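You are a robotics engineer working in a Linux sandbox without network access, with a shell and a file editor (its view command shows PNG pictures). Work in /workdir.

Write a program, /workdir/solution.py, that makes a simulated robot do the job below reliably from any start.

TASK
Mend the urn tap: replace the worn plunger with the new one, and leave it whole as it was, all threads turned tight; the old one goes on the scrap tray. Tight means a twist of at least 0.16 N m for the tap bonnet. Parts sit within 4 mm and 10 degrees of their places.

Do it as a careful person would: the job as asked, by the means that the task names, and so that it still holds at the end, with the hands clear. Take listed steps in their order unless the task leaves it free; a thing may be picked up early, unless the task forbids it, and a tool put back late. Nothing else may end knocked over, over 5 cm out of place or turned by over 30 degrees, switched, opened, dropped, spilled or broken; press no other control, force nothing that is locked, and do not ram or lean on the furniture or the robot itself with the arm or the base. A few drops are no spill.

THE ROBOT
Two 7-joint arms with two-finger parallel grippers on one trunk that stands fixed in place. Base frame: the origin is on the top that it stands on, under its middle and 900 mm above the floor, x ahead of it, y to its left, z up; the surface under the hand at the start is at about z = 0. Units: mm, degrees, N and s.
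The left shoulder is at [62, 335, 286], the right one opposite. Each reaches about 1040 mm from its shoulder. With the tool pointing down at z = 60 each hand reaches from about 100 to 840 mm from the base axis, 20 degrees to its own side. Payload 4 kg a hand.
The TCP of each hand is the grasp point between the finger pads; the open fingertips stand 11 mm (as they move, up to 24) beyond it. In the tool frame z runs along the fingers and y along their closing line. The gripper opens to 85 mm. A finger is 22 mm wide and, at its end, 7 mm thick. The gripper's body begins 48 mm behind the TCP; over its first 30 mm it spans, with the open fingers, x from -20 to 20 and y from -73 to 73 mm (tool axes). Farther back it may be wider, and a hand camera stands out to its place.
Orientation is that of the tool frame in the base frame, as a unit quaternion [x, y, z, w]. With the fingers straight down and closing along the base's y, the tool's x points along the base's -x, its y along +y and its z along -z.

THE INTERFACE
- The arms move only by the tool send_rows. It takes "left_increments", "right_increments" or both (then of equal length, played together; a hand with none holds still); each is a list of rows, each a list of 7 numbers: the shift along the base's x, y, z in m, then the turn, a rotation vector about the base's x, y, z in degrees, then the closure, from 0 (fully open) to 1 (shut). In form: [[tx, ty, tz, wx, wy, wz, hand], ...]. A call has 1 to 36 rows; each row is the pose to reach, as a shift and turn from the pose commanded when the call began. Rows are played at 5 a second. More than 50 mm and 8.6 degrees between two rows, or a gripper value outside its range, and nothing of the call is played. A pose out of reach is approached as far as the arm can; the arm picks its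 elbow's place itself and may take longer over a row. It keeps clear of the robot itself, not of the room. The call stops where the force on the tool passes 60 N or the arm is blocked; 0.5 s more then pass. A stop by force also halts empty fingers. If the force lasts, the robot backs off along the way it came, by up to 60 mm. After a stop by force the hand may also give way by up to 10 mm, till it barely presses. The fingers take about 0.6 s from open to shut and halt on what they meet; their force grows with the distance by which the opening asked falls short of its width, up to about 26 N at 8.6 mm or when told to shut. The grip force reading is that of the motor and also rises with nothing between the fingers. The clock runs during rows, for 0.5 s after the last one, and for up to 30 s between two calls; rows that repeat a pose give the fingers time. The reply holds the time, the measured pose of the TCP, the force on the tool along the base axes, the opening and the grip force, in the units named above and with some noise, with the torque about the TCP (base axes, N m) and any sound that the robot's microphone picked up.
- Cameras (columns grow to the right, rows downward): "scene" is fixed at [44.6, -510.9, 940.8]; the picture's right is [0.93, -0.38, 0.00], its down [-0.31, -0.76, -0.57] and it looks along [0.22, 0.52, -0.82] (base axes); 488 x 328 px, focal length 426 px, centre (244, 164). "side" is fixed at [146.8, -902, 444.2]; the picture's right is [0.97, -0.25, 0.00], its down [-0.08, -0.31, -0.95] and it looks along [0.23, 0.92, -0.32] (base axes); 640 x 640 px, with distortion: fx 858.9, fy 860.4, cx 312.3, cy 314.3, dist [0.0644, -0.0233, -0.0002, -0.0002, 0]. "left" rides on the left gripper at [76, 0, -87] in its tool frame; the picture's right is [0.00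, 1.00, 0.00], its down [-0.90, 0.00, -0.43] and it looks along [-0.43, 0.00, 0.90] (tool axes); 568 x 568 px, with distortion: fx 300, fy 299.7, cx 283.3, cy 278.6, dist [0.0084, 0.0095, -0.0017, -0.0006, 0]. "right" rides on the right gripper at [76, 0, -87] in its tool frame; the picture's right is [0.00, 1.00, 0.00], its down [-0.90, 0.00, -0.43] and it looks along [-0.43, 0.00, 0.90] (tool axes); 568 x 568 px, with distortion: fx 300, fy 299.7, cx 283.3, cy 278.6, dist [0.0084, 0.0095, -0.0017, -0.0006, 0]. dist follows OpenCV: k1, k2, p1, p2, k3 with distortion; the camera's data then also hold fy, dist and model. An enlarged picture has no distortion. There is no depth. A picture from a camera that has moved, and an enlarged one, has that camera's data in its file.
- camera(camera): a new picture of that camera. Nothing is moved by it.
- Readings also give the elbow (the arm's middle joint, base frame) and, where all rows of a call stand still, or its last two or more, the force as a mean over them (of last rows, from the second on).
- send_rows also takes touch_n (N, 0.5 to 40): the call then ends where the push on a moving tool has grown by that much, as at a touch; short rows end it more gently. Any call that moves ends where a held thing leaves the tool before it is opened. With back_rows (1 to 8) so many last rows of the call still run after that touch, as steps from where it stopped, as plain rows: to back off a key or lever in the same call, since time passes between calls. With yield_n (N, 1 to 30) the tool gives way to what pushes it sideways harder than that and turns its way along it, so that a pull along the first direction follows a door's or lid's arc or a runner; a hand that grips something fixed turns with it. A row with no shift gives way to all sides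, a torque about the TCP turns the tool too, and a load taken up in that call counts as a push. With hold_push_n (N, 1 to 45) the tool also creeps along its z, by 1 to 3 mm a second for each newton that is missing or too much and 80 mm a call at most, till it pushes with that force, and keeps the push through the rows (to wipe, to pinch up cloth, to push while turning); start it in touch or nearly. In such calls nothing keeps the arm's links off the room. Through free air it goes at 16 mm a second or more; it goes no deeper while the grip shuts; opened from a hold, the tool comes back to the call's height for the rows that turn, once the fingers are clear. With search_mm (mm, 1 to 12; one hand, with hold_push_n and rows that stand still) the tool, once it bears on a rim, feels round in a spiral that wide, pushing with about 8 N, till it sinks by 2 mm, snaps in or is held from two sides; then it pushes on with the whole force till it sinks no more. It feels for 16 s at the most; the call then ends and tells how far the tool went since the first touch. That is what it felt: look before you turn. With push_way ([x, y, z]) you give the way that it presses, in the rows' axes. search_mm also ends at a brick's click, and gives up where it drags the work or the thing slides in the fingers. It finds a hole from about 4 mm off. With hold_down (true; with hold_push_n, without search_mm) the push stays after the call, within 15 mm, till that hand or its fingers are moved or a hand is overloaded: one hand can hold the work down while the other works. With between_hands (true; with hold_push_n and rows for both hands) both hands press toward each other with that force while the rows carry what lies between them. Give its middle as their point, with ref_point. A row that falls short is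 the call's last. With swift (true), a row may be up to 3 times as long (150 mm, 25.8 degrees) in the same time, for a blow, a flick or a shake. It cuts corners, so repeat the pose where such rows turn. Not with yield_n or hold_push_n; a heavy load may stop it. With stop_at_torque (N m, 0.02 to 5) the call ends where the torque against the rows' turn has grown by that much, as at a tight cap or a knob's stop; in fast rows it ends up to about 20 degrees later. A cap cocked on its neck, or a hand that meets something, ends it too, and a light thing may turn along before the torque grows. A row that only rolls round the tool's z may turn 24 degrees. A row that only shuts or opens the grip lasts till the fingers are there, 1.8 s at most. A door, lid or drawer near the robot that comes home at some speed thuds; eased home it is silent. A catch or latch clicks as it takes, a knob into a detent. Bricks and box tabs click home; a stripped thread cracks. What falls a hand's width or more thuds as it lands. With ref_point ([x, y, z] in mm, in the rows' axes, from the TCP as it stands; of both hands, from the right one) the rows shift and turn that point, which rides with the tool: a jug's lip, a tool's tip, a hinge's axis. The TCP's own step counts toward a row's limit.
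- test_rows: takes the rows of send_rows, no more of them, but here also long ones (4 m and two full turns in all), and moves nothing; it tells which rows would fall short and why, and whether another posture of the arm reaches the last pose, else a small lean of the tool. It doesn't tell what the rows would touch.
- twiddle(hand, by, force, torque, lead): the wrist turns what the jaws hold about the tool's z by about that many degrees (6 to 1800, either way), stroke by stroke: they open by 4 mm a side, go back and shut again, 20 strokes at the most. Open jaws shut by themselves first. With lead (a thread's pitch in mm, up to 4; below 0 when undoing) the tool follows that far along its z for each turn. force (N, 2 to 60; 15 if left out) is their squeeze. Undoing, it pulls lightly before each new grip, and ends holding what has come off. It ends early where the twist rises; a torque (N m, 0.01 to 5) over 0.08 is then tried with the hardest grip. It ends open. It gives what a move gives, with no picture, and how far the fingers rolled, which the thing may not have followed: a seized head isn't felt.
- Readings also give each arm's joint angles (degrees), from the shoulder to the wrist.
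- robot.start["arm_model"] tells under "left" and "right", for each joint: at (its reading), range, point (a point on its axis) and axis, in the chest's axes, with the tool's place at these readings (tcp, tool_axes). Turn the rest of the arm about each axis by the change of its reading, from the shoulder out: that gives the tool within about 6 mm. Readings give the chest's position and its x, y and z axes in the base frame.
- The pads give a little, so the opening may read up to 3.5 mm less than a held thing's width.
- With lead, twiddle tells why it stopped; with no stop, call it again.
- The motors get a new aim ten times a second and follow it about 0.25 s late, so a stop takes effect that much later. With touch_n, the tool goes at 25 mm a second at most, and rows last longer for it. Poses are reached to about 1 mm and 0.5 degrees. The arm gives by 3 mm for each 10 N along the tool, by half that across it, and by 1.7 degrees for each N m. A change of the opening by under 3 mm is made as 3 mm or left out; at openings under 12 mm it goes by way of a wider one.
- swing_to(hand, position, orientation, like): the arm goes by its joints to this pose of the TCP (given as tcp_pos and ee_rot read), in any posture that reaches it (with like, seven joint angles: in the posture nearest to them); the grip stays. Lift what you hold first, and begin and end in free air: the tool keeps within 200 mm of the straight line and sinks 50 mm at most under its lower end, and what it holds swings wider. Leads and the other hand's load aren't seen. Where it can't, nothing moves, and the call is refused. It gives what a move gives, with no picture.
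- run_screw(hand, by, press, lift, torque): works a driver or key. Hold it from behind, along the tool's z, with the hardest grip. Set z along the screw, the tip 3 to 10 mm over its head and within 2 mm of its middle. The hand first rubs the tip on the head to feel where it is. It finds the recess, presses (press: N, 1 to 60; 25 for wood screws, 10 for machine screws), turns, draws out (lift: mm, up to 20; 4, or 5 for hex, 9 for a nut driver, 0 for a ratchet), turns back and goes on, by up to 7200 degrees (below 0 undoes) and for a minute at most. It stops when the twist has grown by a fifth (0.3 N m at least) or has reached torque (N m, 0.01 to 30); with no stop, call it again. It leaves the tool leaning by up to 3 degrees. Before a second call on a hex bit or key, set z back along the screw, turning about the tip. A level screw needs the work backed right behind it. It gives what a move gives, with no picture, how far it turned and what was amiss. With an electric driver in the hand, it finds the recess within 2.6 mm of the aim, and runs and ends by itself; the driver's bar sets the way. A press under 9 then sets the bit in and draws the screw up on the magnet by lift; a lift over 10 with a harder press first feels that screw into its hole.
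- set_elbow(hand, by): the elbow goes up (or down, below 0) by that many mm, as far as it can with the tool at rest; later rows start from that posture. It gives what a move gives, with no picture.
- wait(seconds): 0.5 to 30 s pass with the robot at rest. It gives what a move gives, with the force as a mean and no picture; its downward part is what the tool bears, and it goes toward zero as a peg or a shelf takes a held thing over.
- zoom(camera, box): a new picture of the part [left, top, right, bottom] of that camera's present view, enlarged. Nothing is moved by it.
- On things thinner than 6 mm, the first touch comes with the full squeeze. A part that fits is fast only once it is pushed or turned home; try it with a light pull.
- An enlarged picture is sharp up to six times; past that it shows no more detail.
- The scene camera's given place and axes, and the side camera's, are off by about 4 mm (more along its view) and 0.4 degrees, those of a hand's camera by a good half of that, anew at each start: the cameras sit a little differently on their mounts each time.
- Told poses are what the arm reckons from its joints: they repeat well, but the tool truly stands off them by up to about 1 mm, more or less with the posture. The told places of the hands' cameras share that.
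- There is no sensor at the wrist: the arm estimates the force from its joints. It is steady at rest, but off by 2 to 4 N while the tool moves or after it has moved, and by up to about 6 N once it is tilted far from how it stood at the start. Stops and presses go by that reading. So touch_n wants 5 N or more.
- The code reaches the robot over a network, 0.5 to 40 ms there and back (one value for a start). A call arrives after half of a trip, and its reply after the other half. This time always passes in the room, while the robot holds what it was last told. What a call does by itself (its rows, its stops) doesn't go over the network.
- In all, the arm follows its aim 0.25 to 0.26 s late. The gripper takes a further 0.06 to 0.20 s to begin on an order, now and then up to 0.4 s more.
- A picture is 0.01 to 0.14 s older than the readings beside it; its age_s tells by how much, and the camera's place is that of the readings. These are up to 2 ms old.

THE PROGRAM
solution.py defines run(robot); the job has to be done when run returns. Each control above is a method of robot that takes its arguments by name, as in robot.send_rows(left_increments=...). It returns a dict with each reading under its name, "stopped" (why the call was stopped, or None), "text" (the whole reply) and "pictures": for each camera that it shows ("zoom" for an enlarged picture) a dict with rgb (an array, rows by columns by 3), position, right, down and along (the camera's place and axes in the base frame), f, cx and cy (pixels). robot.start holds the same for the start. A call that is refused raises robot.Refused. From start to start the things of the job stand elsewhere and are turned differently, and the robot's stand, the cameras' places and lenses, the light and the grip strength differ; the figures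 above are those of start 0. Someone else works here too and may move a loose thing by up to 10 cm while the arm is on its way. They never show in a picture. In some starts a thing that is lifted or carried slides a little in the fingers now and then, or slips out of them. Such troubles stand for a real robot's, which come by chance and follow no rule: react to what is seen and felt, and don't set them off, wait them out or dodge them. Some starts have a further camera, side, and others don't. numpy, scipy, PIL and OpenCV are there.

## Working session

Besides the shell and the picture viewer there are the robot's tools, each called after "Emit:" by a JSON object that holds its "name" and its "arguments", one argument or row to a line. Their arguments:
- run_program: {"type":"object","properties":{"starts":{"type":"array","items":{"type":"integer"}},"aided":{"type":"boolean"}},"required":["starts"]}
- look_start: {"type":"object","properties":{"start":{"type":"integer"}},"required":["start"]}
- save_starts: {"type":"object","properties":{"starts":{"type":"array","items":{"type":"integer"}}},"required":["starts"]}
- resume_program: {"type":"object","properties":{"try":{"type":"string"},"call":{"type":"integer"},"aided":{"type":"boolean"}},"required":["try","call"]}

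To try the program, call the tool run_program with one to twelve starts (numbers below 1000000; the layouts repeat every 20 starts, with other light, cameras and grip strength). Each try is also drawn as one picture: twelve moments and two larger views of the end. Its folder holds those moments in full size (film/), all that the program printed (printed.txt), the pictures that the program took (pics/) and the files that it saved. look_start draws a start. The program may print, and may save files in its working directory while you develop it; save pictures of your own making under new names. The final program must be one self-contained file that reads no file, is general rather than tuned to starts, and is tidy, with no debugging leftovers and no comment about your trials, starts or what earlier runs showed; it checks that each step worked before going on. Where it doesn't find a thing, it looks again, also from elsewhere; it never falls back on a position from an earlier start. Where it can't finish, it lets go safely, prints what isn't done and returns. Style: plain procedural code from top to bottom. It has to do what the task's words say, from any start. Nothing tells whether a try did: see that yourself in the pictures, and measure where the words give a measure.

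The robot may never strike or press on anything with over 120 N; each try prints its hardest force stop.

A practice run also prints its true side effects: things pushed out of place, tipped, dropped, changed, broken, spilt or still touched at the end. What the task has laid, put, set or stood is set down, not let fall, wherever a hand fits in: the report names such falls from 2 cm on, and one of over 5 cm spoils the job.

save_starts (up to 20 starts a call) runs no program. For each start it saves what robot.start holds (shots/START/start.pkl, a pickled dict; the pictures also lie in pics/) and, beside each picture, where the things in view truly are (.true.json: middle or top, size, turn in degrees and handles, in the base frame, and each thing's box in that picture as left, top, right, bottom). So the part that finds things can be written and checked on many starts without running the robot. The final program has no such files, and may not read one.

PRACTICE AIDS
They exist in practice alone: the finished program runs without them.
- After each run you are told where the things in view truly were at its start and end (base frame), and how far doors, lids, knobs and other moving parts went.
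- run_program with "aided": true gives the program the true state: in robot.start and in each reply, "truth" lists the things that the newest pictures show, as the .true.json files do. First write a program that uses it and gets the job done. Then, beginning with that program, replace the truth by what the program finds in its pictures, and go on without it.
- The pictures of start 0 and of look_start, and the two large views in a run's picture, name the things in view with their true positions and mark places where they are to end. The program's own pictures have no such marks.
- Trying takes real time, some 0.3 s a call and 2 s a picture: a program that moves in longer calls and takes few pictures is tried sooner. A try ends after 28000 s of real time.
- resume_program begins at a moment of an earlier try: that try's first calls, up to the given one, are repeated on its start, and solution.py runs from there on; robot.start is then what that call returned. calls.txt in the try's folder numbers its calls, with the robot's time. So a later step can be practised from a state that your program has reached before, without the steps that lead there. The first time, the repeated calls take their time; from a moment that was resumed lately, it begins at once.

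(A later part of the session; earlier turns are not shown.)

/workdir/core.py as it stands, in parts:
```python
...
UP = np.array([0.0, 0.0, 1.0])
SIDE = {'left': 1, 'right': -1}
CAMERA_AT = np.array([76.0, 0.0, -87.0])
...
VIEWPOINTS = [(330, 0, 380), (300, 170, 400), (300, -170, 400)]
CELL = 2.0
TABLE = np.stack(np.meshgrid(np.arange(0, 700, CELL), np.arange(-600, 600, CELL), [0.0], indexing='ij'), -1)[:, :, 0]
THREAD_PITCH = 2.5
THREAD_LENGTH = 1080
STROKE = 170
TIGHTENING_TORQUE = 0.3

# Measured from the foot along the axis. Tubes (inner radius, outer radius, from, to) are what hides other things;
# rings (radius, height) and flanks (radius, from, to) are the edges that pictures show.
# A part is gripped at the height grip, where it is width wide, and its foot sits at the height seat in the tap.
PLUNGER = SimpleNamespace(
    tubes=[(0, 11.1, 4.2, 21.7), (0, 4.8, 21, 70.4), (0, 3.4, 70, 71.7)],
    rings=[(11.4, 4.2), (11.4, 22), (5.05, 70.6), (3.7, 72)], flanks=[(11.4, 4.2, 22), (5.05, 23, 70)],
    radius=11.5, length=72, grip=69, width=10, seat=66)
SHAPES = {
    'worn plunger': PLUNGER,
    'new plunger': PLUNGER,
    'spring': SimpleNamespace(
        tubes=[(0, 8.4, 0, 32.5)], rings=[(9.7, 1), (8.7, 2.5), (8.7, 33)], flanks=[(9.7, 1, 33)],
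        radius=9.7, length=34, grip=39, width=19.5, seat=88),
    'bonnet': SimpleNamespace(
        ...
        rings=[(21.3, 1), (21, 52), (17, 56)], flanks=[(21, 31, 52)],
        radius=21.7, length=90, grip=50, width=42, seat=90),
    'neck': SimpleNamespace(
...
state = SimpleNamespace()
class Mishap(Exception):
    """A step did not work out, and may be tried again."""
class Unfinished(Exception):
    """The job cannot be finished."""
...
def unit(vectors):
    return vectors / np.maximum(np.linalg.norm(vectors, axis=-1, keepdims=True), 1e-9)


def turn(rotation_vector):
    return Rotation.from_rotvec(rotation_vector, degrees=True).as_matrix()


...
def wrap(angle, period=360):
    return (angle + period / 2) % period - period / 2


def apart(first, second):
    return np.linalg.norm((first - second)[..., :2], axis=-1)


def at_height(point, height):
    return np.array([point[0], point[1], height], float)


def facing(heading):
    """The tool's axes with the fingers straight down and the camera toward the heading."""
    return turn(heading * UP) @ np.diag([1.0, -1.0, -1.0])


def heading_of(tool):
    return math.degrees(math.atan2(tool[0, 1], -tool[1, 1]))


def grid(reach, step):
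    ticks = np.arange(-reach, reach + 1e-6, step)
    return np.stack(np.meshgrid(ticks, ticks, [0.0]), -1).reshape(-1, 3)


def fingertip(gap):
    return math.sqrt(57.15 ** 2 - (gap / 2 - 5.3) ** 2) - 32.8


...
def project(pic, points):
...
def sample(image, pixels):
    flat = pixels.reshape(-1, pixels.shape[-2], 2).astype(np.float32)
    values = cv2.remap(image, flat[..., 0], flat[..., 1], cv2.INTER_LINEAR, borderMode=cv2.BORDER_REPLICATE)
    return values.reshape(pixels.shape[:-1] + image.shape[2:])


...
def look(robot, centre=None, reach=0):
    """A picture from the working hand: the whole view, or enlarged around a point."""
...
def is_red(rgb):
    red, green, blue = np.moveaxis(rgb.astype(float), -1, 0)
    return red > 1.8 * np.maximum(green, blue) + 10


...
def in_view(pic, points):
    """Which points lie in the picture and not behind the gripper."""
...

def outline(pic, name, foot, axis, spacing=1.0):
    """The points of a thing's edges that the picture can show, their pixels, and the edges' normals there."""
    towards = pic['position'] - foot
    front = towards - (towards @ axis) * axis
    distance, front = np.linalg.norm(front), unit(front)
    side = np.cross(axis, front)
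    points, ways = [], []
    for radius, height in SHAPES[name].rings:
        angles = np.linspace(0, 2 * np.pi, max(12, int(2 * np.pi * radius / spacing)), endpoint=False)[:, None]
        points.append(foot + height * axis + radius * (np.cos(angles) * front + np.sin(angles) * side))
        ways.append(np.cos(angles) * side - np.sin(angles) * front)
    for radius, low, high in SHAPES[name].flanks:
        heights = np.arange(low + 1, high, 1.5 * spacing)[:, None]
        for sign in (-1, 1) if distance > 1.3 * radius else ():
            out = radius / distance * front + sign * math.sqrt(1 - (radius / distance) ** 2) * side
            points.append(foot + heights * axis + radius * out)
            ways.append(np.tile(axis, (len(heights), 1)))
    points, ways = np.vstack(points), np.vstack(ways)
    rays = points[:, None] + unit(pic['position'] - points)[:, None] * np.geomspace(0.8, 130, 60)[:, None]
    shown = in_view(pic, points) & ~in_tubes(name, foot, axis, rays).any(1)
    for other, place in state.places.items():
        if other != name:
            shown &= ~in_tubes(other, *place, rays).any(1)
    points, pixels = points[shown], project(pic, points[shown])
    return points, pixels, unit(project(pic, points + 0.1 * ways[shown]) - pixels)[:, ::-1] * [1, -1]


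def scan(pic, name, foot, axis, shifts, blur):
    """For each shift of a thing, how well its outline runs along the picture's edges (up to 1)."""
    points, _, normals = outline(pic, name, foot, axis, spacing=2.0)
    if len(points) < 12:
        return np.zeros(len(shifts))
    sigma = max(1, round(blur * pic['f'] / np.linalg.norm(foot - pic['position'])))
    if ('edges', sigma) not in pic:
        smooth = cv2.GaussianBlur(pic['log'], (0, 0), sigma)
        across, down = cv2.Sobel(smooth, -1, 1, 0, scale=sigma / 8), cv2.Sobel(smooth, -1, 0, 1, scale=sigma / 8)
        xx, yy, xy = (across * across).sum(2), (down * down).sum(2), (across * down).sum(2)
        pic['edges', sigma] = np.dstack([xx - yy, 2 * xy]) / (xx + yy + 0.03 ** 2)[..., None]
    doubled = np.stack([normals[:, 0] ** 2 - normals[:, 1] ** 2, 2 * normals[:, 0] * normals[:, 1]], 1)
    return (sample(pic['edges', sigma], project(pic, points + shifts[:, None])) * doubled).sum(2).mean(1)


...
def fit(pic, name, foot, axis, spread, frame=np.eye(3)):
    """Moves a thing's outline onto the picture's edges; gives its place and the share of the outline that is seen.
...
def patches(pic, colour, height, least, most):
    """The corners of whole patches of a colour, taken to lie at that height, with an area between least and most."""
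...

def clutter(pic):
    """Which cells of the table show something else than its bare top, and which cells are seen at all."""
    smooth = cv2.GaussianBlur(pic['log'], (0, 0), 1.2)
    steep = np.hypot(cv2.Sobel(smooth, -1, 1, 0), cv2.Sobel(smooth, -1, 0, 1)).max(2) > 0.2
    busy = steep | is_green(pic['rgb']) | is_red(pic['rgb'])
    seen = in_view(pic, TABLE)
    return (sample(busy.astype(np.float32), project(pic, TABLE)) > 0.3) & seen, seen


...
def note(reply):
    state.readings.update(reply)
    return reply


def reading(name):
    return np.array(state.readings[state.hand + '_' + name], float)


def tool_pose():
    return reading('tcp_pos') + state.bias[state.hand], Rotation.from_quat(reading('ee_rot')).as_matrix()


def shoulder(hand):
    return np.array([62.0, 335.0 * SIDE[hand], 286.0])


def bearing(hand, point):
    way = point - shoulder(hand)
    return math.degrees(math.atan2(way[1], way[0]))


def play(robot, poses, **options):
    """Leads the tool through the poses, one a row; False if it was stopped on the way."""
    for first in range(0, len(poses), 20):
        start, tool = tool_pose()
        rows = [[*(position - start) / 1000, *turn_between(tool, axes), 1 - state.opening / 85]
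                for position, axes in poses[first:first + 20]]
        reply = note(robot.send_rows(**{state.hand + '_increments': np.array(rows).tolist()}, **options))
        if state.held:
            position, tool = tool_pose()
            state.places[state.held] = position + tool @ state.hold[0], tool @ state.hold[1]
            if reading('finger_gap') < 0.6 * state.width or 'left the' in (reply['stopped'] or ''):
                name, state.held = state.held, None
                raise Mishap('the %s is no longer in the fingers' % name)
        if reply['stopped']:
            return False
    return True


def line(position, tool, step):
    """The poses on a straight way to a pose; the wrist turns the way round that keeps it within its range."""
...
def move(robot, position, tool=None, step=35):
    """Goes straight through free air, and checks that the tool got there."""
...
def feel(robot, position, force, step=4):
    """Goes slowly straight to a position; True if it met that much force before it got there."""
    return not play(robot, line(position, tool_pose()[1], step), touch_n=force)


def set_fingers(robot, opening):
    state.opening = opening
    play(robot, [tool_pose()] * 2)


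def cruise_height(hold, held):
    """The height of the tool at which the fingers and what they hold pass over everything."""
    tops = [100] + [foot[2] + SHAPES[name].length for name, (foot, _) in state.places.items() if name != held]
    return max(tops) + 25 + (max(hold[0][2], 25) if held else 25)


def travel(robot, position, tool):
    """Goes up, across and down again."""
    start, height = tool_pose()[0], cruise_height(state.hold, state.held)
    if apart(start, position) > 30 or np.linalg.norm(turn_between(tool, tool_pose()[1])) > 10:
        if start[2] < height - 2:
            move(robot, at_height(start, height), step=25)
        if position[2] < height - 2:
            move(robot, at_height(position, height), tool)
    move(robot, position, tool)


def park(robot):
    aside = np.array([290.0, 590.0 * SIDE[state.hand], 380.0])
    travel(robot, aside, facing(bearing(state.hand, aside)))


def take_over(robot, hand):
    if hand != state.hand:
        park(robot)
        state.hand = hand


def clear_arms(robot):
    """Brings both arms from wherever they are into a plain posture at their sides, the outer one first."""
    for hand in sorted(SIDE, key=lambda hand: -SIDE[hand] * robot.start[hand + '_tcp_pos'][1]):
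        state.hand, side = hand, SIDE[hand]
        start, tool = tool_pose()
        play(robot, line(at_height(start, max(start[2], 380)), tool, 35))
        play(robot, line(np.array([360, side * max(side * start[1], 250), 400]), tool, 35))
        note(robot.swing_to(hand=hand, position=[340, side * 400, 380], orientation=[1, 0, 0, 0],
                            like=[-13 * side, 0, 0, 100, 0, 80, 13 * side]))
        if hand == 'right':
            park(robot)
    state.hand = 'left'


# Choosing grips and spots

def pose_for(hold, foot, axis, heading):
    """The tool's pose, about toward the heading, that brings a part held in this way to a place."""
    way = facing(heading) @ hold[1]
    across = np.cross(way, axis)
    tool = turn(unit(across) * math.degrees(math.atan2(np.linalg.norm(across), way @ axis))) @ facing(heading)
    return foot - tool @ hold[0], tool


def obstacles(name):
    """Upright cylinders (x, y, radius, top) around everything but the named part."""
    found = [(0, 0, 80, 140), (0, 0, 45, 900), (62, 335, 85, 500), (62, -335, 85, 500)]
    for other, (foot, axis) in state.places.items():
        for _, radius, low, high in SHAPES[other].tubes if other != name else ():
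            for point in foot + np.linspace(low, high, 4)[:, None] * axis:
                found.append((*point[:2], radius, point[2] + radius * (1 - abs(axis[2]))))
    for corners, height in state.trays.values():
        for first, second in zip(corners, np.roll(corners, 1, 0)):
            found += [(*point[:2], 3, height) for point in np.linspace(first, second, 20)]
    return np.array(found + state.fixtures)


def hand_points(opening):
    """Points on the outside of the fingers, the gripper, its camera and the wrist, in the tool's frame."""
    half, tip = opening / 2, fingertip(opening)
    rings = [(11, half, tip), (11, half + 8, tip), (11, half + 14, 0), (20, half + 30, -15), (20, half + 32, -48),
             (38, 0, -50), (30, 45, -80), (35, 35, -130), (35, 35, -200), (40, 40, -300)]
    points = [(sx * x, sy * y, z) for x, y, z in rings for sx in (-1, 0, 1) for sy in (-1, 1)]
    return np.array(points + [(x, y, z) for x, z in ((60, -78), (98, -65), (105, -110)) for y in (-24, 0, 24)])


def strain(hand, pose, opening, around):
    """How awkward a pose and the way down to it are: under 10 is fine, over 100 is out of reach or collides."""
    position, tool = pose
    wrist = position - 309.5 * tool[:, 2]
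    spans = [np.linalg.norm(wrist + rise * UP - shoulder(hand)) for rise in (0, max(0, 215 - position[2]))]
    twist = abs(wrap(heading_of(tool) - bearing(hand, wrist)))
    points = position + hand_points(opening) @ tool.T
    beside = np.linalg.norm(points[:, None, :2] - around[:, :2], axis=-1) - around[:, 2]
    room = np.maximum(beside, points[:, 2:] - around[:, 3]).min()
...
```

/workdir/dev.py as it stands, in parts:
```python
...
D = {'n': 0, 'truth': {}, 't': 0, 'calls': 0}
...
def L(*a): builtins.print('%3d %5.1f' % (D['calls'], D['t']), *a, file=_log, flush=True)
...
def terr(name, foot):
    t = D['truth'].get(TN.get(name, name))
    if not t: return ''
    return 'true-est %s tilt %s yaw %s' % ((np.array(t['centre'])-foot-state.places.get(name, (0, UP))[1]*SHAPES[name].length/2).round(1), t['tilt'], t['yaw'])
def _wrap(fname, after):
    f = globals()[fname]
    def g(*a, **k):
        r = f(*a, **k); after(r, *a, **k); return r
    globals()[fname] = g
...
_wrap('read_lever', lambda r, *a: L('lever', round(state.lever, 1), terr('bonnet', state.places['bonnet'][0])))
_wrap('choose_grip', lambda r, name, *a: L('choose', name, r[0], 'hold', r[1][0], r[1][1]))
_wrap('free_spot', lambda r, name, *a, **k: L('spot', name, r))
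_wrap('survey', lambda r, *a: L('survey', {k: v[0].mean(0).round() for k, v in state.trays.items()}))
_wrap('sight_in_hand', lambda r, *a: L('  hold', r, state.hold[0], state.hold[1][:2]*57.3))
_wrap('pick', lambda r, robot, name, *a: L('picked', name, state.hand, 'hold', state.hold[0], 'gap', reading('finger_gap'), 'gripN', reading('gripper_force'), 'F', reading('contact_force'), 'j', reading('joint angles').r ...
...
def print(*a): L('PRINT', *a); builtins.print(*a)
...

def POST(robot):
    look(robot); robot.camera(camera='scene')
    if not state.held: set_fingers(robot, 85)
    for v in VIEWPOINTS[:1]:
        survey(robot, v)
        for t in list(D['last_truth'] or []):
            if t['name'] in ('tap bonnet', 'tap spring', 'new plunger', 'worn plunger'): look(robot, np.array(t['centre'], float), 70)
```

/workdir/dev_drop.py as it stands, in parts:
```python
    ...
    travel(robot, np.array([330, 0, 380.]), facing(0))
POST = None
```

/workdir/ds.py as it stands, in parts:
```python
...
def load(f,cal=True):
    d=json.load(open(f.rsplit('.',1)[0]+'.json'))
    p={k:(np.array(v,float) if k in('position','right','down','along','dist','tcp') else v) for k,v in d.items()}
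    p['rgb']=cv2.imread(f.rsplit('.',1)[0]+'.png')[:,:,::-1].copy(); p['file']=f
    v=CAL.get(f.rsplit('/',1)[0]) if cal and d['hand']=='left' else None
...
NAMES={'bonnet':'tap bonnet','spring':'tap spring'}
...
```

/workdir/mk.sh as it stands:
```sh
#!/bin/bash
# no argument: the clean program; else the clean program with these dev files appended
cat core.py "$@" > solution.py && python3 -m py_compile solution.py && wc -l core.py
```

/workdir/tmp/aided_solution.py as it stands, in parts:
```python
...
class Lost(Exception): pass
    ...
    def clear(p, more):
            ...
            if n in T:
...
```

View /workdir/tmp/m.png

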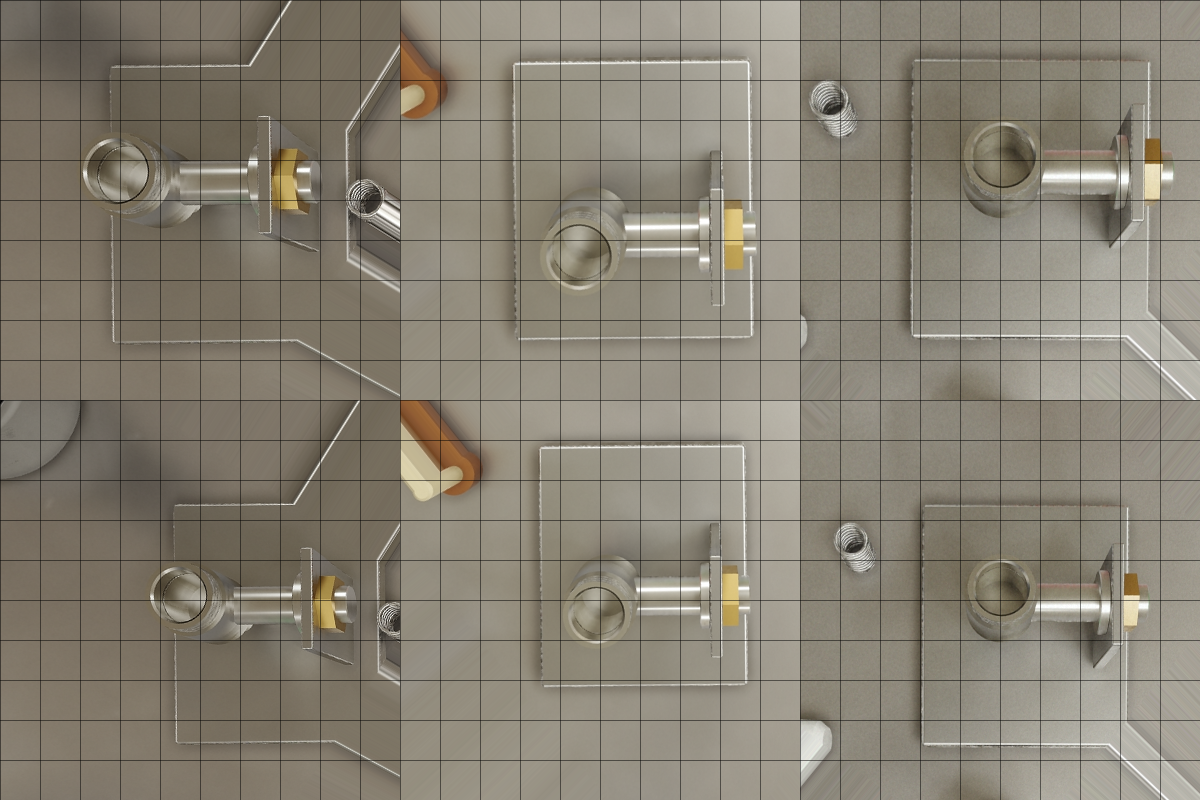

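```bash
cd /workdir && cp core.py tmp/core_v2.py && python3 - <<'EOF'
s=open('core.py').read()
def rep(a,b):
    global s
    assert s.count(a)==1,a
    s=s.replace(a,b)
head=s[:s.index('# Choosing grips and spots')]
s=head
rep('''TIGHTENING_TORQUE = 0.3
''','''TIGHTENING_TORQUE = 0.3
TRAY_FLOOR = 4
TAP_PLATE = 19
STANDING_UP = -40
NUDGES = np.array([(0, 0, 0), (0, 0, 0), (1, 0, 0), (-1, 0, 0), (0, 1, 0), (0, -1, 0)])

# Upright cylinders (x, y, radius, top): the robot's own in the base frame, the tap's from its neck toward its bracket.
ROBOT_FIXTURES = [(0, 0, 80, 140), (0, 0, 45, 900), (62, 335, 85, 500), (62, -335, 85, 500)]
TAP_FIXTURES = ([(0, 0, 18, 95), (28, 0, 11, 90), (45, 0, 11, 90), (66, 0, 14, 97)]
                + [(58, y, 4, 100) for y in range(-24, 25, 8)]
                + [(x, y, 12, TAP_PLATE) for x in range(-33, 64, 16) for y in range(-56, 57, 16)])
''')
rep('''# A part is gripped at the height grip, where it is width wide, and its foot sits at the height seat in the tap.
''','''# A part is gripped at the height grip, or lying at one of its waists, where it is width wide.
# In the tap its foot sits at the height seat.
''')
rep("grip=69, width=10","grip=69, waists=(42, 60), width=10")
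rep("grip=39, width=19.5","grip=39, waists=(21,), width=19.5")
rep("grip=50, width=42","grip=50, waists=(38,), width=42")
rep('''def facing(heading):''','''def direction(heading, pitch=0):
    heading, pitch = math.radians(heading), math.radians(pitch)
    return np.array([math.cos(heading) * math.cos(pitch), math.sin(heading) * math.cos(pitch), math.sin(pitch)])


def azimuth(way):
    return math.degrees(math.atan2(way[1], way[0]))


def upright(axis):
    return axis[2] > 0.9


def middle_of(name):
    foot, axis = state.places[name]
    return foot + SHAPES[name].length / 2 * axis


def facing(heading):''')
rep('''def outline(pic, name, foot, axis, spacing=1.0):''','''def outline(pic, name, foot, axis, spacing=1.0, alone=False):''')
rep("        if other != name:\n            shown &=","        if other != name and not alone:\n            shown &=")
rep("def scan(pic, name, foot, axis, shifts, blur):","def scan(pic, name, foot, axis, shifts, blur, alone=False):")
rep("outline(pic, name, foot, axis, spacing=2.0)","outline(pic, name, foot, axis, 2.0, alone)")
rep('''    way = point - shoulder(hand)
    return math.degrees(math.atan2(way[1], way[0]))
''','''    return azimuth(point - shoulder(hand))
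''')
rep('''        if state.held:
            position, tool = tool_pose()
''','''        if state.held == 'bonnet':
            state.lever += wrap(heading_of(tool_pose()[1]) - heading_of(tool))
        if state.held:
            position, tool = tool_pose()
''')
rep('''def cruise_height(hold, held):
    """The height of the tool at which the fingers and what they hold pass over everything."""
    tops = [100] + [foot[2] + SHAPES[name].length for name, (foot, _) in state.places.items() if name != held]
    return max(tops) + 25 + (max(hold[0][2], 25) if held else 25)
''','''def cruise_height():
    """The height of the tool at which the fingers and what they hold pass over everything."""
    tops = [100] + [foot[2] + SHAPES[name].length for name, (foot, _) in state.places.items() if name != state.held]
    return max(tops) + 25 + (max(np.linalg.norm(state.hold[0]), 25) if state.held else 25)
''')
rep("cruise_height(state.hold, state.held)","cruise_height()")
rep('''        play(robot, line(np.array([360, side''','''        play(robot, line(np.array([360, side''')
s+='''# Choosing grips and spots

def pose_for(hold, foot, axis, heading):
    """The tool's pose, about toward the heading, that brings a part held in this way to a place."""
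    way = facing(heading) @ hold[1]
    across = np.cross(way, axis)
    tool = turn(unit(across) * math.degrees(math.atan2(np.linalg.norm(across), way @ axis))) @ facing(heading)
    return foot - tool @ hold[0], tool


def obstacles(name):
    """Upright cylinders (x, y, radius, top) around everything but the named part."""
    tap, axes = state.places['neck'][0], turn(state.bracket * UP)
    found = ROBOT_FIXTURES + [(*(tap + axes @ (x, y, 0))[:2], radius, top) for x, y, radius, top in TAP_FIXTURES]
    for other, (foot, axis) in state.places.items():
        for _, radius, low, high in SHAPES[other].tubes if other != name else ():
            for point in foot + np.linspace(low, high, 4)[:, None] * axis:
                found.append((*point[:2], radius, point[2] + radius * (1 - abs(axis[2]))))
    for corners, height in state.trays.values():
        for first, second in zip(corners, np.roll(corners, 1, 0)):
            found += [(*point[:2], 3, height) for point in np.linspace(first, second, 20)]
    return np.array(found)


def hand_points(opening):
    """Points on the outside of the fingers, the gripper, its camera and the wrist, in the tool's frame."""
    half, tip = opening / 2, fingertip(opening)
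    rings = [(11, half, tip), (11, half + 8, tip), (11, half + 14, 0), (20, half + 30, -15), (20, half + 32, -48),
             (38, 0, -50), (30, 45, -80), (35, 35, -130), (35, 35, -200), (40, 40, -300)]
    points = [(sx * x, sy * y, z) for x, y, z in rings for sx in (-1, 0, 1) for sy in (-1, 1)]
    return np.array(points + [(x, y, z) for x, z in ((60, -78), (98, -65), (105, -110)) for y in (-24, 0, 24)])


def opening_for(name, axis):
    return SHAPES[name].width + (20 if upright(axis) else 13)


def strain(hand, pose, opening, around):
    """How awkward a pose and the way down to it are: under 10 is fine, over 100 is out of reach or collides."""
    position, tool = pose
    wrist = position - 309.5 * tool[:, 2]
    spans = [np.linalg.norm(wrist + rise * UP - shoulder(hand)) for rise in (0, max(0, 215 - position[2]))]
    twist = abs(wrap(heading_of(tool) - bearing(hand, wrist)))
    points = position + hand_points(opening) @ tool.T
    beside = apart(points[:, None], around) - around[:, 2]
    room = np.maximum(beside, points[:, 2:] - around[:, 3]).min()
    short = max(0, 280 - min(spans), max(spans) - 700)
    over_clutter = (apart(points[points[:, 2] < 300, None], state.clutter) < 25).any()
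    return (short / 10 + 100 * (short > 25) + (twist / 90) ** 2 + 100 * (twist > 150)
            + max(0, 15 - room) / 2 + 100 * (room < -4) + 30 * over_clutter)


def doubt():
    """A chance addition to a strain, which grows with each mishap so that another way gets its turn."""
    return 4 * state.mishaps * state.chance.random()


def best_pose(hand, name, hold, foot, axis, headings=range(0, 360, 15)):
    """The least awkward pose that has a part at a place, and its strain."""
    if not upright(axis):
        headings = [azimuth(axis) + (0 if hold[1][0] > 0 else 180)]
    poses, around = [pose_for(hold, foot, axis, heading) for heading in headings], obstacles(name)
    strains = [strain(hand, pose, opening_for(name, axis), around) + doubt() for pose in poses]
    return poses[int(np.argmin(strains))], min(strains)


def lean_of(hold):
    return math.degrees(math.atan2(hold[1][0], -hold[1][2]))


def upright_hold(name, lean):
    axis = direction(0, lean - 90)
    return -SHAPES[name].grip * axis, axis


def lying_hold(name, lean, waist):
    """A hold on a lying part, with the fingers' lowest corner a little under its axis."""
    axis, up = direction(0, lean - 90), -np.sign(lean) * direction(0, lean)
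    corner = np.array([-11 * np.sign(round(up[0], 3)), 0, fingertip(SHAPES[name].width)])
    return corner + 7 * up - waist * axis, axis


def free_spot(name):
    """A bare spot on the table near the tap, with room for the hand around it."""
    room = CELL * cv2.distanceTransform(state.bare.astype(np.uint8), cv2.DIST_L2, 5)
    for other in state.places:
        if other != name:
            room = np.minimum(room, apart(TABLE, middle_of(other)) - (75 if other == 'neck' else 45))
    for x, y, radius, _ in ROBOT_FIXTURES:
        room = np.minimum(room, apart(TABLE, np.array([x, y, 0])) - radius)
    room = np.minimum(room, 700 - apart(TABLE, shoulder(state.hand)))
    merit = np.minimum(room, 70) - 0.12 * apart(TABLE, state.places['neck'][0])
    if room.flat[merit.argmax()] < 25:
        raise Mishap('there is no free spot for the %s' % name)
    return TABLE.reshape(-1, 3)[merit.argmax()]


def next_stop(name, goal, hold):
    """Where a part held in this way goes next: one that was lying is first stood up on the table."""
    return 'table' if goal == 'tap' and abs(lean_of(hold)) > 32 else goal


def spot_for(name, stop):
    if stop == 'tap':
        return at_height(state.places['neck'][0], SHAPES[name].seat)
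    if stop == 'scrap tray':
        return at_height(state.trays['scrap'][0].mean(0), TRAY_FLOOR)
    return free_spot(name)


def best_place(hand, name, hold, spot):
    """How a part is put on a spot, and the strain: upright if the hold allows, else lying ready to be stood up."""
    shape = SHAPES[name]
    if abs(lean_of(hold)) < 65:
        return (spot, UP), best_pose(hand, name, hold, spot, UP)[1]
    places = [(spot + shape.radius * UP - shape.length / 2 * way, way) for way in map(direction, range(0, 360, 20))]
    later = lying_hold(name, STANDING_UP, shape.waists[0])
    strains = [best_pose(hand, name, hold, *place)[1]
               + (0 if spot[2] else min(best_pose(other, name, later, *place)[1] for other in SIDE) + 15)
               for place in places]
    return places[int(np.argmin(strains))], min(strains)


def choose_grip(name, goal):
    """The hand and the hold that suit both where a part is and where it is to go."""
    if upright(state.places[name][1]):
        holds = [(upright_hold(name, lean), abs(lean) / 6) for lean in (0, -12, 12, -24, 24)]
    else:
        holds = [(lying_hold(name, lean, waist), waist / 20)
                 for lean in (STANDING_UP, -90, 90) for waist in SHAPES[name].waists]
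    options, spot = [], spot_for(name, next_stop(name, goal, holds[0][0]))
    for hand in SIDE:
        for hold, cost in holds:
            cost += best_pose(hand, name, hold, *state.places[name])[1] + best_place(hand, name, hold, spot)[1]
            options.append((cost + (hand != state.hand) + doubt(), hand, hold))
    cost, hand, hold = min(options, key=lambda option: option[0])
    if cost > 100 + 12 * state.mishaps:
        raise Mishap('no hand can get at the %s' % name)
    return hand, hold


# Finding things

def in_tap(name):
    foot = state.places[name][0]
    return foot[2] > 55 and apart(foot, state.places['neck'][0]) < 6


def on_tray(tray, point):
    corners = state.trays[tray][0][:, :2].astype(np.float32)
    return cv2.pointPolygonTest(corners, point[:2].tolist(), False) > 0


def relocate(name, foot, axis):
    """Notes a thing's new place; what stands on the same axis has moved with it."""
    old = state.places[name][0]
    for other, place in state.places.items():
        if other != name and other != state.held and apart(place[0], old) < 5:
            state.places[other] = place[0] + at_height(foot - old, 0), place[1]
    state.places[name] = foot, axis


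def sight(robot, name, reach=8, pic=None, depth=0.2):
    """Looks for a thing within reach of its last place and corrects that; False if it is not there."""
    shape, (foot, axis) = SHAPES[name], state.places[name]
    if pic is None:
        heights = [height for _, height in shape.rings]
        pic = look(robot, foot + (min(heights) + max(heights)) / 2 * axis,
                   shape.radius + reach + (0.5 - 0.3 * axis[2]) * shape.length)
    step = float(np.clip(reach / 30, 0.5, 1.5))
    shifts = grid(reach, step)
    scores = scan(pic, name, foot, axis, shifts, step)
    before = dict(state.places)
    relocate(name, foot + shifts[scores.argmax()], axis)
    spread = [2, 2, depth, 0.1, 0.1, 0.1] if upright(axis) else [2, 2, 2, 4, 4, 4]
    foot, axis, share = fit(pic, name, *state.places[name], spread)
    if share + scores.max() < 1.0:
        state.places = before
        return False
    relocate(name, *((at_height(foot, before[name][0][2]), UP) if upright(axis) else (foot, axis)))
    return True


def sight_in_hand(robot):
    """Measures how the part sits in the fingers, as it may have slid."""
    name, (foot, axis) = state.held, state.places[state.held]
    pic = look(robot, middle_of(name), SHAPES[name].radius + 0.4 * SHAPES[name].length + 10)
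    shifts = np.arange(-25, 25, 0.5)[:, None] * UP
    scores = scan(pic, name, foot, axis, shifts, 0.6) - 0.004 * abs(shifts[:, 2])
    spread = [0.3, 0.4, 2, 0.3, 1, 0.1] if abs(lean_of(state.hold)) < 32 else [1.5, 0.4, 2, 1, 4, 1]
    foot, axis, share = fit(pic, name, foot + shifts[scores.argmax()], axis, spread, pic['tool'])
    if share > 0.5:
        state.places[name] = foot, axis
        state.hold = (foot - pic['tcp']) @ pic['tool'], axis @ pic['tool']


def over_scrap_tray(robot, point):
    """Whether the tray's red floor shows all around a point."""
    pic, cells = look(robot), at_height(point, TRAY_FLOOR) + grid(32, 2)
    cells = cells[in_view(pic, cells)]
    return is_red(sample(pic['rgb'], project(pic, cells))).sum() > 0.55 * len(cells) if len(cells) else False


def survey(robot, viewpoint):
    """Takes in the trays, the bare table and whatever else stands on it, from above."""
    travel(robot, np.array(viewpoint, float), facing(0))
    pic = look(robot)
    for tray, colour, height, area in (('scrap', is_red, 30, 130 * 140), ('spares', is_green, 18, 120 * 100)):
        for corners in patches(pic, colour, height / 2, 0.8 * area, 1.5 * area):
            state.trays[tray] = corners, height
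    state.busy, seen = busy_cells(pic)
    state.bare = seen & ~state.busy
    return pic


def note_clutter():
    """Marks what was seen far from the things of the job as something of unknown height."""
    known = [middle_of(name) for name in state.places] + [corners.mean(0) for corners, _ in state.trays.values()]
    cells = TABLE[::10, ::10][cv2.blur(state.busy.astype(np.float32), (10, 10))[::10, ::10] > 0.15]
    state.clutter = cells[apart(cells[:, None], np.array(known)).min(1) > 135]


def find_things(robot):
    """Finds the tap by its bonnet's red lever, the scrap tray, and the new plunger on the spares tray."""
    state.places = {}
    for viewpoint in VIEWPOINTS:
        pic = survey(robot, viewpoint)
        levers = [corners.mean(0) for corners in patches(pic, is_red, 168, 80, 1200)]
        for lever in sorted(levers, key=np.linalg.norm):
            if 'bonnet' not in state.places:
                state.places['bonnet'] = at_height(lever, SHAPES['bonnet'].seat), UP
                if not sight(robot, 'bonnet', 15, depth=4):
                    del state.places['bonnet']
        if 'spares' in state.trays and 'holder' not in state.places:
            middle = at_height(state.trays['spares'][0].mean(0), TRAY_FLOOR)
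            state.places['holder'] = state.places['new plunger'] = middle, UP
            if not sight(robot, 'new plunger', 40, depth=4):
                del state.places['holder'], state.places['new plunger']
        if {'bonnet', 'scrap', 'spares'} <= {*state.places, *state.trays} and 'holder' in state.places:
            break
    if not {'bonnet', 'scrap'} <= {*state.places, *state.trays}:
        raise Mishap('the tap or the scrap tray is not to be seen')
    for name, height in (('neck', 0), ('worn plunger', PLUNGER.seat), ('spring', SHAPES['spring'].seat)):
        state.places[name] = at_height(state.places['bonnet'][0], height), UP
    if 'new plunger' not in state.places:
        search(robot, 'new plunger', state.trays['spares'][0].mean(0) if 'spares' in state.trays else middle_of('neck'))
    note_clutter()


def guesses(pic, name, centre):
    """Where around a point a part shows best in one picture, standing or lying: (score, middle, axis, line of sight)."""
    shape, shifts = SHAPES[name], grid(115, 2.5)
    resting = [(shape.length / 2, UP), (shape.seat + shape.length / 2, UP)]
    resting += [(shape.radius, direction(heading)) for heading in range(0, 360, 12)]
    others = np.array([middle_of(other) for other in state.places if other != name and other not in ('neck', 'holder')
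                       and not in_tap(other)] + [np.zeros(3)])
    allowed = apart(centre + shifts[:, None], others).min(1) > 20
    found = []
    for height, axis in resting:
        middle = at_height(centre, height)
        scores = scan(pic, name, middle - shape.length / 2 * axis, axis, shifts, 1.5, alone=True) * allowed
        middle = middle + shifts[scores.argmax()]
        found.append((scores.max(), middle, axis, pic['position'] - middle))
    return found


def cross_check(pics, name, middle, axis, sight_line):
    """Works out a guess's height and slope from several pictures; gives a score and the place."""
    half = SHAPES[name].length / 2
    shifts = (np.arange(-4, 35, 2)[:, None, None] * sight_line / sight_line[2] + grid(6, 1.5)).reshape(-1, 3)
    axes = [UP] if upright(axis) else [direction(azimuth(axis) + swing, pitch)
                                      for swing in (-10, -5, 0, 5, 10) for pitch in range(-8, 41, 8)]
    found = []
    for way in axes:
        scores = [scan(pic, name, middle - half * way, way, shifts, 1.0, alone=True) for pic in pics]
        scores = np.sort(scores, 0)[-2:].mean(0)
        found.append((scores.max(), middle + shifts[scores.argmax()] - half * way, way))
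    return max(found, key=lambda option: option[0])


def search(robot, name, last):
    """Looks for a part from several viewpoints, first around its last place and then farther off."""
    best = (0, None, None)
    centres = [centre for centre in at_height(last, 0) + grid(200, 200) if 30 < centre[0] < 650 and abs(centre[1]) < 520]
    for centre in sorted(centres, key=lambda centre: apart(centre, last)):
        pics = []
        for viewpoint in VIEWPOINTS:
            travel(robot, np.array(viewpoint, float), facing(0))
            pics.append(look(robot, centre + 40 * UP, 150))
        checked = []
        for _, middle, axis, sight_line in sorted(sum((guesses(pic, name, centre) for pic in pics), []), key=lambda guess: -guess[0]):
            if len(checked) < 8 and all(apart(middle, other) > 15 or axis @ way < 0.8 for other, way in checked):
                checked.append((middle, axis))
                best = max(best, cross_check(pics, name, middle, axis, sight_line), key=lambda option: option[0])
        if best[0] > 0.5:
            break
    score, foot, axis = best
    if score < 0.3:
        raise Mishap('the %s is not to be found' % name)
    if upright(axis):
        on_a_tray = any(on_tray(tray, foot) for tray in state.trays)
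        floor = min((TRAY_FLOOR * on_a_tray, TAP_PLATE, SHAPES[name].seat), key=lambda height: abs(height - foot[2]))
        foot = at_height(foot, floor if abs(floor - foot[2]) < 4.5 else foot[2])
        if foot[2] > 55:
            relocate('neck', at_height(foot, 0), UP)
        elif name == 'new plunger' and 'spares' in state.trays and on_tray('spares', foot):
            state.places['holder'] = foot, UP
    state.places[name] = foot, axis


def calibrate(robot):
    """Works out how the hand's camera really sits, from views of the bonnet from several sides."""
    hand, views = state.hand, []
    for twist, height in ((0, 280), (-85, 228), (0, 228), (85, 228)):
        foot = state.places['bonnet'][0]
        travel(robot, at_height(foot, height), facing(middle_heading() + twist))
        pic = look(robot, foot + 50 * UP, 48)
        if not sight(robot, 'bonnet', 12, pic, depth=6):
            raise Mishap('the bonnet is not where it was')
        rim = fit(pic, 'bonnet', *state.places['bonnet'], [4, 4, 8, 0.01, 0.01, 0.01])[0] + 52 * UP
        views.append((pic, (rim - pic['position']) @ pic['tool']))

    def misfit(values):
        rim = at_height(values, SHAPES['bonnet'].seat + 52)
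        errors = [((rim - pic['position']) @ pic['tool'] - values[2:5] - turn(values[5:]) @ seen) / 0.2 for pic, seen in views]
        return np.concatenate(errors + [values[2:5] / 3, values[5:] / 0.2])

    result = least_squares(misfit, np.r_[foot[:2], np.zeros(6)])
    if abs(result.fun).max() > 8:
        raise Mishap('the views of the bonnet disagree')
    shift, tilt = state.mounts[hand]
    state.mounts[hand] = shift + result.x[2:5], tilt + result.x[5:]
    relocate('bonnet', at_height(result.x, SHAPES['bonnet'].seat), UP)


def read_lever(robot):
    """Measures from straight above how the bonnet's lever heads; of its two ends, the one nearer to the last heading counts."""
    top, tool = state.places['bonnet'][0] + SHAPES['bonnet'].length * UP, facing(-90 * SIDE[state.hand])
    travel(robot, at_height(top - tool @ CAMERA_AT, max(200, top[2] + 50)), tool)
    pic, offsets = look(robot, top, 25), grid(14, 0.2)
    red = offsets[is_red(sample(pic['rgb'], project(pic, top + offsets))), :2]
    if not 100 < len(red) * 0.2 ** 2 < 180:
        raise Mishap('the bonnet is not where it was')
    (xx, xy), (_, yy) = np.cov(red.T)
    state.lever += wrap(math.degrees(math.atan2(2 * xy, xx - yy)) / 2 - state.lever, 180)


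def find_bracket(robot):
    """The tap's bracket stands square to the lever, on the side where its brass nut shows."""
    pic, yellow = look(robot), {}
    for heading in (state.lever - 90, state.lever + 90):
        nut = at_height(state.places['neck'][0], 85) + 65 * direction(heading)
        colours = sample(pic['log'], project(pic, nut + grid(8, 1)))
        yellow[heading] = np.percentile(colours[:, 1] - colours[:, 2], 90)
    state.bracket = max(yellow, key=yellow.get)


def get_ready(robot):
    """Finds the things, calibrates both hand cameras and notes how the tap stands."""
    for _ in range(3):
        try:
            find_things(robot)
            for hand in ('right', 'left'):
                take_over(robot, hand)
                calibrate(robot)
            read_lever(robot)
            state.lever_home = state.lever
            find_bracket(robot)
            return
        except Mishap as mishap:
            print('Looking again:', mishap)
    raise Unfinished('the things of the job were not made out')


# Handling the parts

def middle_heading():
    """The heading over the tap from which the wrist can turn about as far either way."""
    return bearing(state.hand, state.places['neck'][0]) / 2


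def roll(robot, by, pitch=0.0, step=15):
    """Turns the tool about the tap's axis, following a thread of that pitch."""
    centre, (position, tool) = state.places['neck'][0], tool_pose()
    angles = np.linspace(0, by, math.ceil(abs(by) / step) + 1)[1:]
    if not play(robot, [(centre + turn(angle * UP) @ (position - centre) + angle / 360 * pitch * UP, turn(angle * UP) @ tool)
                        for angle in angles]):
        raise Mishap('the hand was stopped while it turned')


def grip(robot, name):
    opening = state.opening
    set_fingers(robot, 0)
    if abs(reading('finger_gap') - SHAPES[name].width) > 4:
        set_fingers(robot, opening)
        raise Mishap('the fingers did not close on the %s' % name)
    (foot, axis), (position, tool) = state.places[name], tool_pose()
    state.held, state.hold = name, ((foot - position) @ tool * [1, 0, 1], unit(axis @ tool * [1, 0, 1]))


def release(robot):
    name, state.held = state.held, None
    set_fingers(robot, SHAPES[name].width + 17)


def turn_back(robot, heading, height):
    """Lets go of the bonnet, which now sits at that height, and turns the fingers around it to the heading."""
    release(robot)
    roll(robot, heading - middle_heading() - wrap(heading_of(tool_pose()[1]) - middle_heading()), step=22)
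    state.places['bonnet'] = at_height(state.places['neck'][0], height), UP
    move(robot, *pose_for(upright_hold('bonnet', 0), *state.places['bonnet'], heading))


def unscrew(robot):
    """Turns the bonnet off its thread, stroke by stroke, till it follows a light pull."""
    height = state.places['bonnet'][0][2]
    for _ in range(12):
        roll(robot, STROKE, THREAD_PITCH)
        height += STROKE / 360 * THREAD_PITCH
        if height > THREAD_TOP + 0.3:
            position = tool_pose()[0]
            if not feel(robot, position + 9 * UP, 9, step=1.5):
                return
            move(robot, position)
        turn_back(robot, middle_heading() - STROKE / 2, min(height, THREAD_TOP))
        grip(robot, 'bonnet')
    raise Mishap('the bonnet does not come off its thread')


def screw_down(robot):
    """Turns the bonnet most of the way down its thread, and then tightens it by torque."""
    height, left = THREAD_TOP, THREAD_LENGTH - 60
    by, step = min(90, wrap(heading_of(tool_pose()[1]) - middle_heading()) + 120), 7.5
    while True:
        roll(robot, -by, THREAD_PITCH, step)
        height, left = height - by / 360 * THREAD_PITCH, left - by
        turn_back(robot, middle_heading() + (STROKE / 2 if left > 1 else 30), height)
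        if left <= 1:
            break
        grip(robot, 'bonnet')
        by, step = min(STROKE, left), 15
    for _ in range(3):
        reply = note(robot.twiddle(hand=state.hand, by=240, force=30, lead=THREAD_PITCH, torque=TIGHTENING_TORQUE))
        if 'torque asked for' in (reply['stopped'] or ''):
            state.places['bonnet'] = at_height(state.places['neck'][0], SHAPES['bonnet'].seat), UP
            return
    raise Mishap('the bonnet did not come tight')


def press_home(robot):
    """Presses on the new plunger's stem with the shut fingertips till it sits on its seat."""
    name = 'new plunger'
    hover(robot, name, tool_pose())
    set_fingers(robot, 0)
    home = at_height(state.places[name][0], PLUNGER.seat + PLUNGER.length + fingertip(0))
    move(robot, at_height(home, tool_pose()[0][2] - 10), facing(heading_of(tool_pose()[1])))
    touched = feel(robot, home - 22 * UP, 32, step=2)
    proud = tool_pose()[0][2] - home[2]
    state.places[name] = at_height(state.places['neck'][0], PLUNGER.seat + max(proud, 0)), UP
    move(robot, tool_pose()[0] + 10 * UP)
    set_fingers(robot, PLUNGER.width + 20)
    if not touched or abs(proud) > 2.5:
        raise Mishap('the new plunger does not go home in the tap')
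    state.places[name] = at_height(state.places['neck'][0], PLUNGER.seat), UP


def hover(robot, name, pose):
    """Brings the open fingers over a part, where the camera has it in view."""
    top = max(foot[2] + SHAPES[other].length * max(axis[2], 0) + SHAPES[other].radius * (1 - axis[2])
              for other, (foot, axis) in state.places.items() if apart(foot, state.places[name][0]) < 6)
    travel(robot, at_height(pose[0], top + 45), pose[1])


def pick(robot, name, goal):
    """Looks closely at a part, grips it and lifts it clear."""
    standing, screwed = upright(state.places[name][1]), name == 'bonnet' and in_tap(name)
    hand, hold = ('left', upright_hold(name, 0)) if screwed else choose_grip(name, goal)
    take_over(robot, hand)
    state.opening, headings = opening_for(name, state.places[name][1]), range(0, 360, 15)
    if name == 'bonnet' and standing:
        read_lever(robot)
        if screwed:
            headings = [middle_heading() - STROKE / 2]
        elif goal == 'tap':
            headings = middle_heading() + state.lever - state.lever_home + np.arange(-90, 91, 15)
    pose = best_pose(hand, name, hold, *state.places[name], headings)[0]
    hover(robot, name, pose)
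    if not sight(robot, 'neck' if name == 'spring' and in_tap(name) else name):
        raise Mishap('the %s is not where it was' % name)
    position, tool = best_pose(hand, name, hold, *state.places[name], [heading_of(pose[1])])[0]
    move(robot, at_height(position, tool_pose()[0][2] - 10), tool)
    if not feel(robot, position, 9, step=5 if standing else 3):
        move(robot, position, tool)
    elif standing or tool_pose()[0][2] - position[2] > 4:
        raise Mishap('the fingers met something over the %s' % name)
    else:
        move(robot, tool_pose()[0] + 2 * UP)
    grip(robot, name)
    if screwed:
        unscrew(robot)
    move(robot, tool_pose()[0] + 25 * UP, step=6)


def set_down(robot, stop):
    """Lowers the held part on to the scrap tray or a free spot till it is felt to rest there, and lets go."""
    name = state.held
    foot, axis = best_place(state.hand, name, state.hold, spot_for(name, stop))[0]
    position, tool = best_pose(state.hand, name, state.hold, foot, axis)[0]
    travel(robot, position + 55 * UP, tool)
    sight_in_hand(robot)
    if stop == 'scrap tray' and not over_scrap_tray(robot, middle_of(name)):
        raise Mishap('the scrap tray is not where it was')
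    position, tool = pose_for(state.hold, foot, axis, heading_of(tool))
    move(robot, position + 35 * UP, tool)
    touched = feel(robot, position - 8 * UP, 7)
    if abs(state.places[name][0][2] - foot[2]) > 3:
        sight_in_hand(robot)
    if not touched or abs(state.places[name][0][2] - foot[2]) > 6:
        raise Mishap('the %s found no footing' % name)
    state.places[name] = at_height(state.places[name][0], foot[2]), axis
    release(robot)


def put_in_tap(robot):
    """Lines the held part up with the tap and lowers it into it, or on to its thread."""
    name, stem_top = state.held, PLUNGER.seat + PLUNGER.length
    guide, mouth, lowest, highest, force = {
        'new plunger': ('neck', 100, PLUNGER.seat - 4, 88, 30),
        'spring': ('new plunger', stem_top, SHAPES['spring'].seat - 8, SHAPES['spring'].seat + 3.5, 8),
        'bonnet': ('neck', stem_top, THREAD_TOP - 8, THREAD_TOP + 3.5, 8)}[name]
    heading = heading_of(best_pose(state.hand, name, state.hold, spot_for(name, 'tap'), UP)[0][1])
    if name == 'bonnet':
        heading = heading_of(tool_pose()[1]) + state.lever_home - state.lever
    for nudge in NUDGES:
        aside = (SHAPES[name].radius + 12) * direction(heading)
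        travel(robot, *pose_for(state.hold, at_height(state.places['neck'][0] - aside, mouth + 20), UP, heading))
        if not sight(robot, guide):
            raise Mishap('the tap is not where it was')
        sight_in_hand(robot)
        position, tool = pose_for(state.hold, at_height(state.places['neck'][0], mouth + 12) + nudge, UP, heading)
        move(robot, position, tool)
        touched = feel(robot, position + (lowest - mouth - 12) * UP, force, step=3)
        sight_in_hand(robot)
        height = state.places[name][0][2]
        if height < highest and (touched or name == 'new plunger'):
            state.places[name] = at_height(state.places['neck'][0], height), UP
            return
        move(robot, position + 8 * UP, step=6)
    raise Mishap('the %s does not go into its place in the tap' % name)


def carry(robot, name, goal):
    """Takes a part to its goal, or a stage nearer to it; True if it is then there."""
    if not state.held:
        pick(robot, name, goal)
    stop = next_stop(name, goal, state.hold)
    if stop != 'tap':
        set_down(robot, stop)
        return stop == goal and (goal == 'scrap tray' or upright(state.places[name][1]))
    put_in_tap(robot)
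    if name == 'bonnet':
        screw_down(robot)
    elif name == 'spring':
        state.places[name] = spot_for(name, 'tap'), UP
        release(robot)
    else:
        release(robot)
        press_home(robot)
    return True


def confirm(robot, name, pose):
    """Looks from over a pose whether a part has stayed where it was let go of."""
    before = dict(state.places)
    hover(robot, name, pose)
    if not sight(robot, name) or apart(state.places[name][0], before[name][0]) > 4.5 and in_tap(name):
        raise Mishap('the %s has not stayed in its place' % name)
    if in_tap(name):
        state.places = before


def recover(robot, name):
    """Frees the hand after a mishap, and looks where the part, the trays and the tap now are."""
    if state.held == 'bonnet' and in_tap(name) and state.places[name][0][2] < THREAD_TOP + 3:
        release(robot)
    if not state.held:
        set_fingers(robot, SHAPES[name].width + 20)
    move(robot, at_height(tool_pose()[0], max(tool_pose()[0][2], cruise_height())), step=10)
    if not state.held:
        state.opening = 0
        search(robot, name, middle_of(name))
    for viewpoint in VIEWPOINTS[::-1]:
        survey(robot, viewpoint)
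    if not in_tap('bonnet') or state.held == 'bonnet':
        sight(robot, 'neck', 110)


def bring(robot, name, goal):
    """Takes a part to the tap, the scrap tray or a free spot on the table, and sees that it has stayed there."""
    state.mishaps, lost = 0, False
    for _ in range(14):
        try:
            if lost:
                recover(robot, name)
            lost, there = False, carry(robot, name, goal)
            confirm(robot, name, tool_pose())
            if there and goal == 'scrap tray' and not over_scrap_tray(robot, middle_of(name)):
                raise Mishap('the %s is not on the scrap tray' % name)
            if there:
                return
        except (Mishap, robot.Refused) as mishap:
            print('Trying again:', mishap)
            state.mishaps, lost = state.mishaps + 1, True
    raise Unfinished('the %s could not be brought to the %s' % (name, goal))


def withdraw(robot):
    """Sets down what the hand still holds, and takes the hand clear."""
    try:
        if state.held and not in_tap(state.held):
            set_down(robot, 'table')
    except (Mishap, robot.Refused) as mishap:
        print('Letting go here:', mishap)
    try:
        if state.held:
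            feel(robot, at_height(tool_pose()[0], 10), 7)
            release(robot)
        park(robot)
    except (Mishap, robot.Refused) as mishap:
        print('The hand stays where it is:', mishap)


def run(robot):
    vars(state).update(
        readings=dict(robot.start), hand='left', opening=85, held=None, hold=None,
        bias={hand: np.zeros(3) for hand in SIDE}, mounts={hand: (np.zeros(3), np.zeros(3)) for hand in SIDE},
        places={}, trays={}, bare=None, busy=None, clutter=None, lever=0, lever_home=0, bracket=0,
        mishaps=0, chance=np.random.default_rng(0))
    steps = [('bonnet', 'table'), ('spring', 'table'), ('worn plunger', 'scrap tray'),
             ('new plunger', 'tap'), ('spring', 'tap'), ('bonnet', 'tap')]
    try:
        clear_arms(robot)
        get_ready(robot)
        while steps:
            bring(robot, *steps[0])
            steps.pop(0)
    except (Unfinished, Mishap, robot.Refused) as reason:
        print('Stopped, as %s. Not done: %s.' % (reason, ', '.join('%s to the %s' % step for step in steps)))
    withdraw(robot)
'''
rep("def clutter(pic):","def busy_cells(pic):")
rep("0.6 * state.width or","0.6 * SHAPES[state.held].width or")
rep("THREAD_LENGTH = 1080\n","THREAD_LENGTH = 1080\nTHREAD_TOP = 97.5\n")
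open('core.py','w').write(s)

d=open('dev.py').read()
d=d[:d.index('\ndef POST(robot):')]+'\nPOST = None\n'
d=d.replace("_wrap('sight_in_hand', lambda r, *a: L('  hold', r, state.hold[0], state.hold[1][:2]*57.3))","_wrap('sight_in_hand', lambda r, *a: L('  hold', state.hold[0], round(lean_of(state.hold), 1)))")
d=d.replace("L('choose', name, r[0], 'hold', r[1][0], r[1][1]))","L('choose', name, r[0], 'hold', r[1][0], round(lean_of(r[1]))))")
d=d.replace("_wrap('free_spot', lambda r, name, *a, **k: L('spot', name, r))\n","""_wrap('find_bracket', lambda r, *a: L('bracket', wrap(state.bracket), wrap(state.bracket-90-D['truth'].get('urn tap body', {}).get('yaw', 0)), 'clutter', len(state.clutter)))
_wrap('cross_check', lambda r, pics, name, *a: L('  cand p%03d' % pics[0]['n'], name, round(r[0], 2), (r[1]+r[2]*SHAPES[name].length/2).round(), round(azimuth(r[2])), round(math.degrees(math.acos(min(1, r[2][2]))))))
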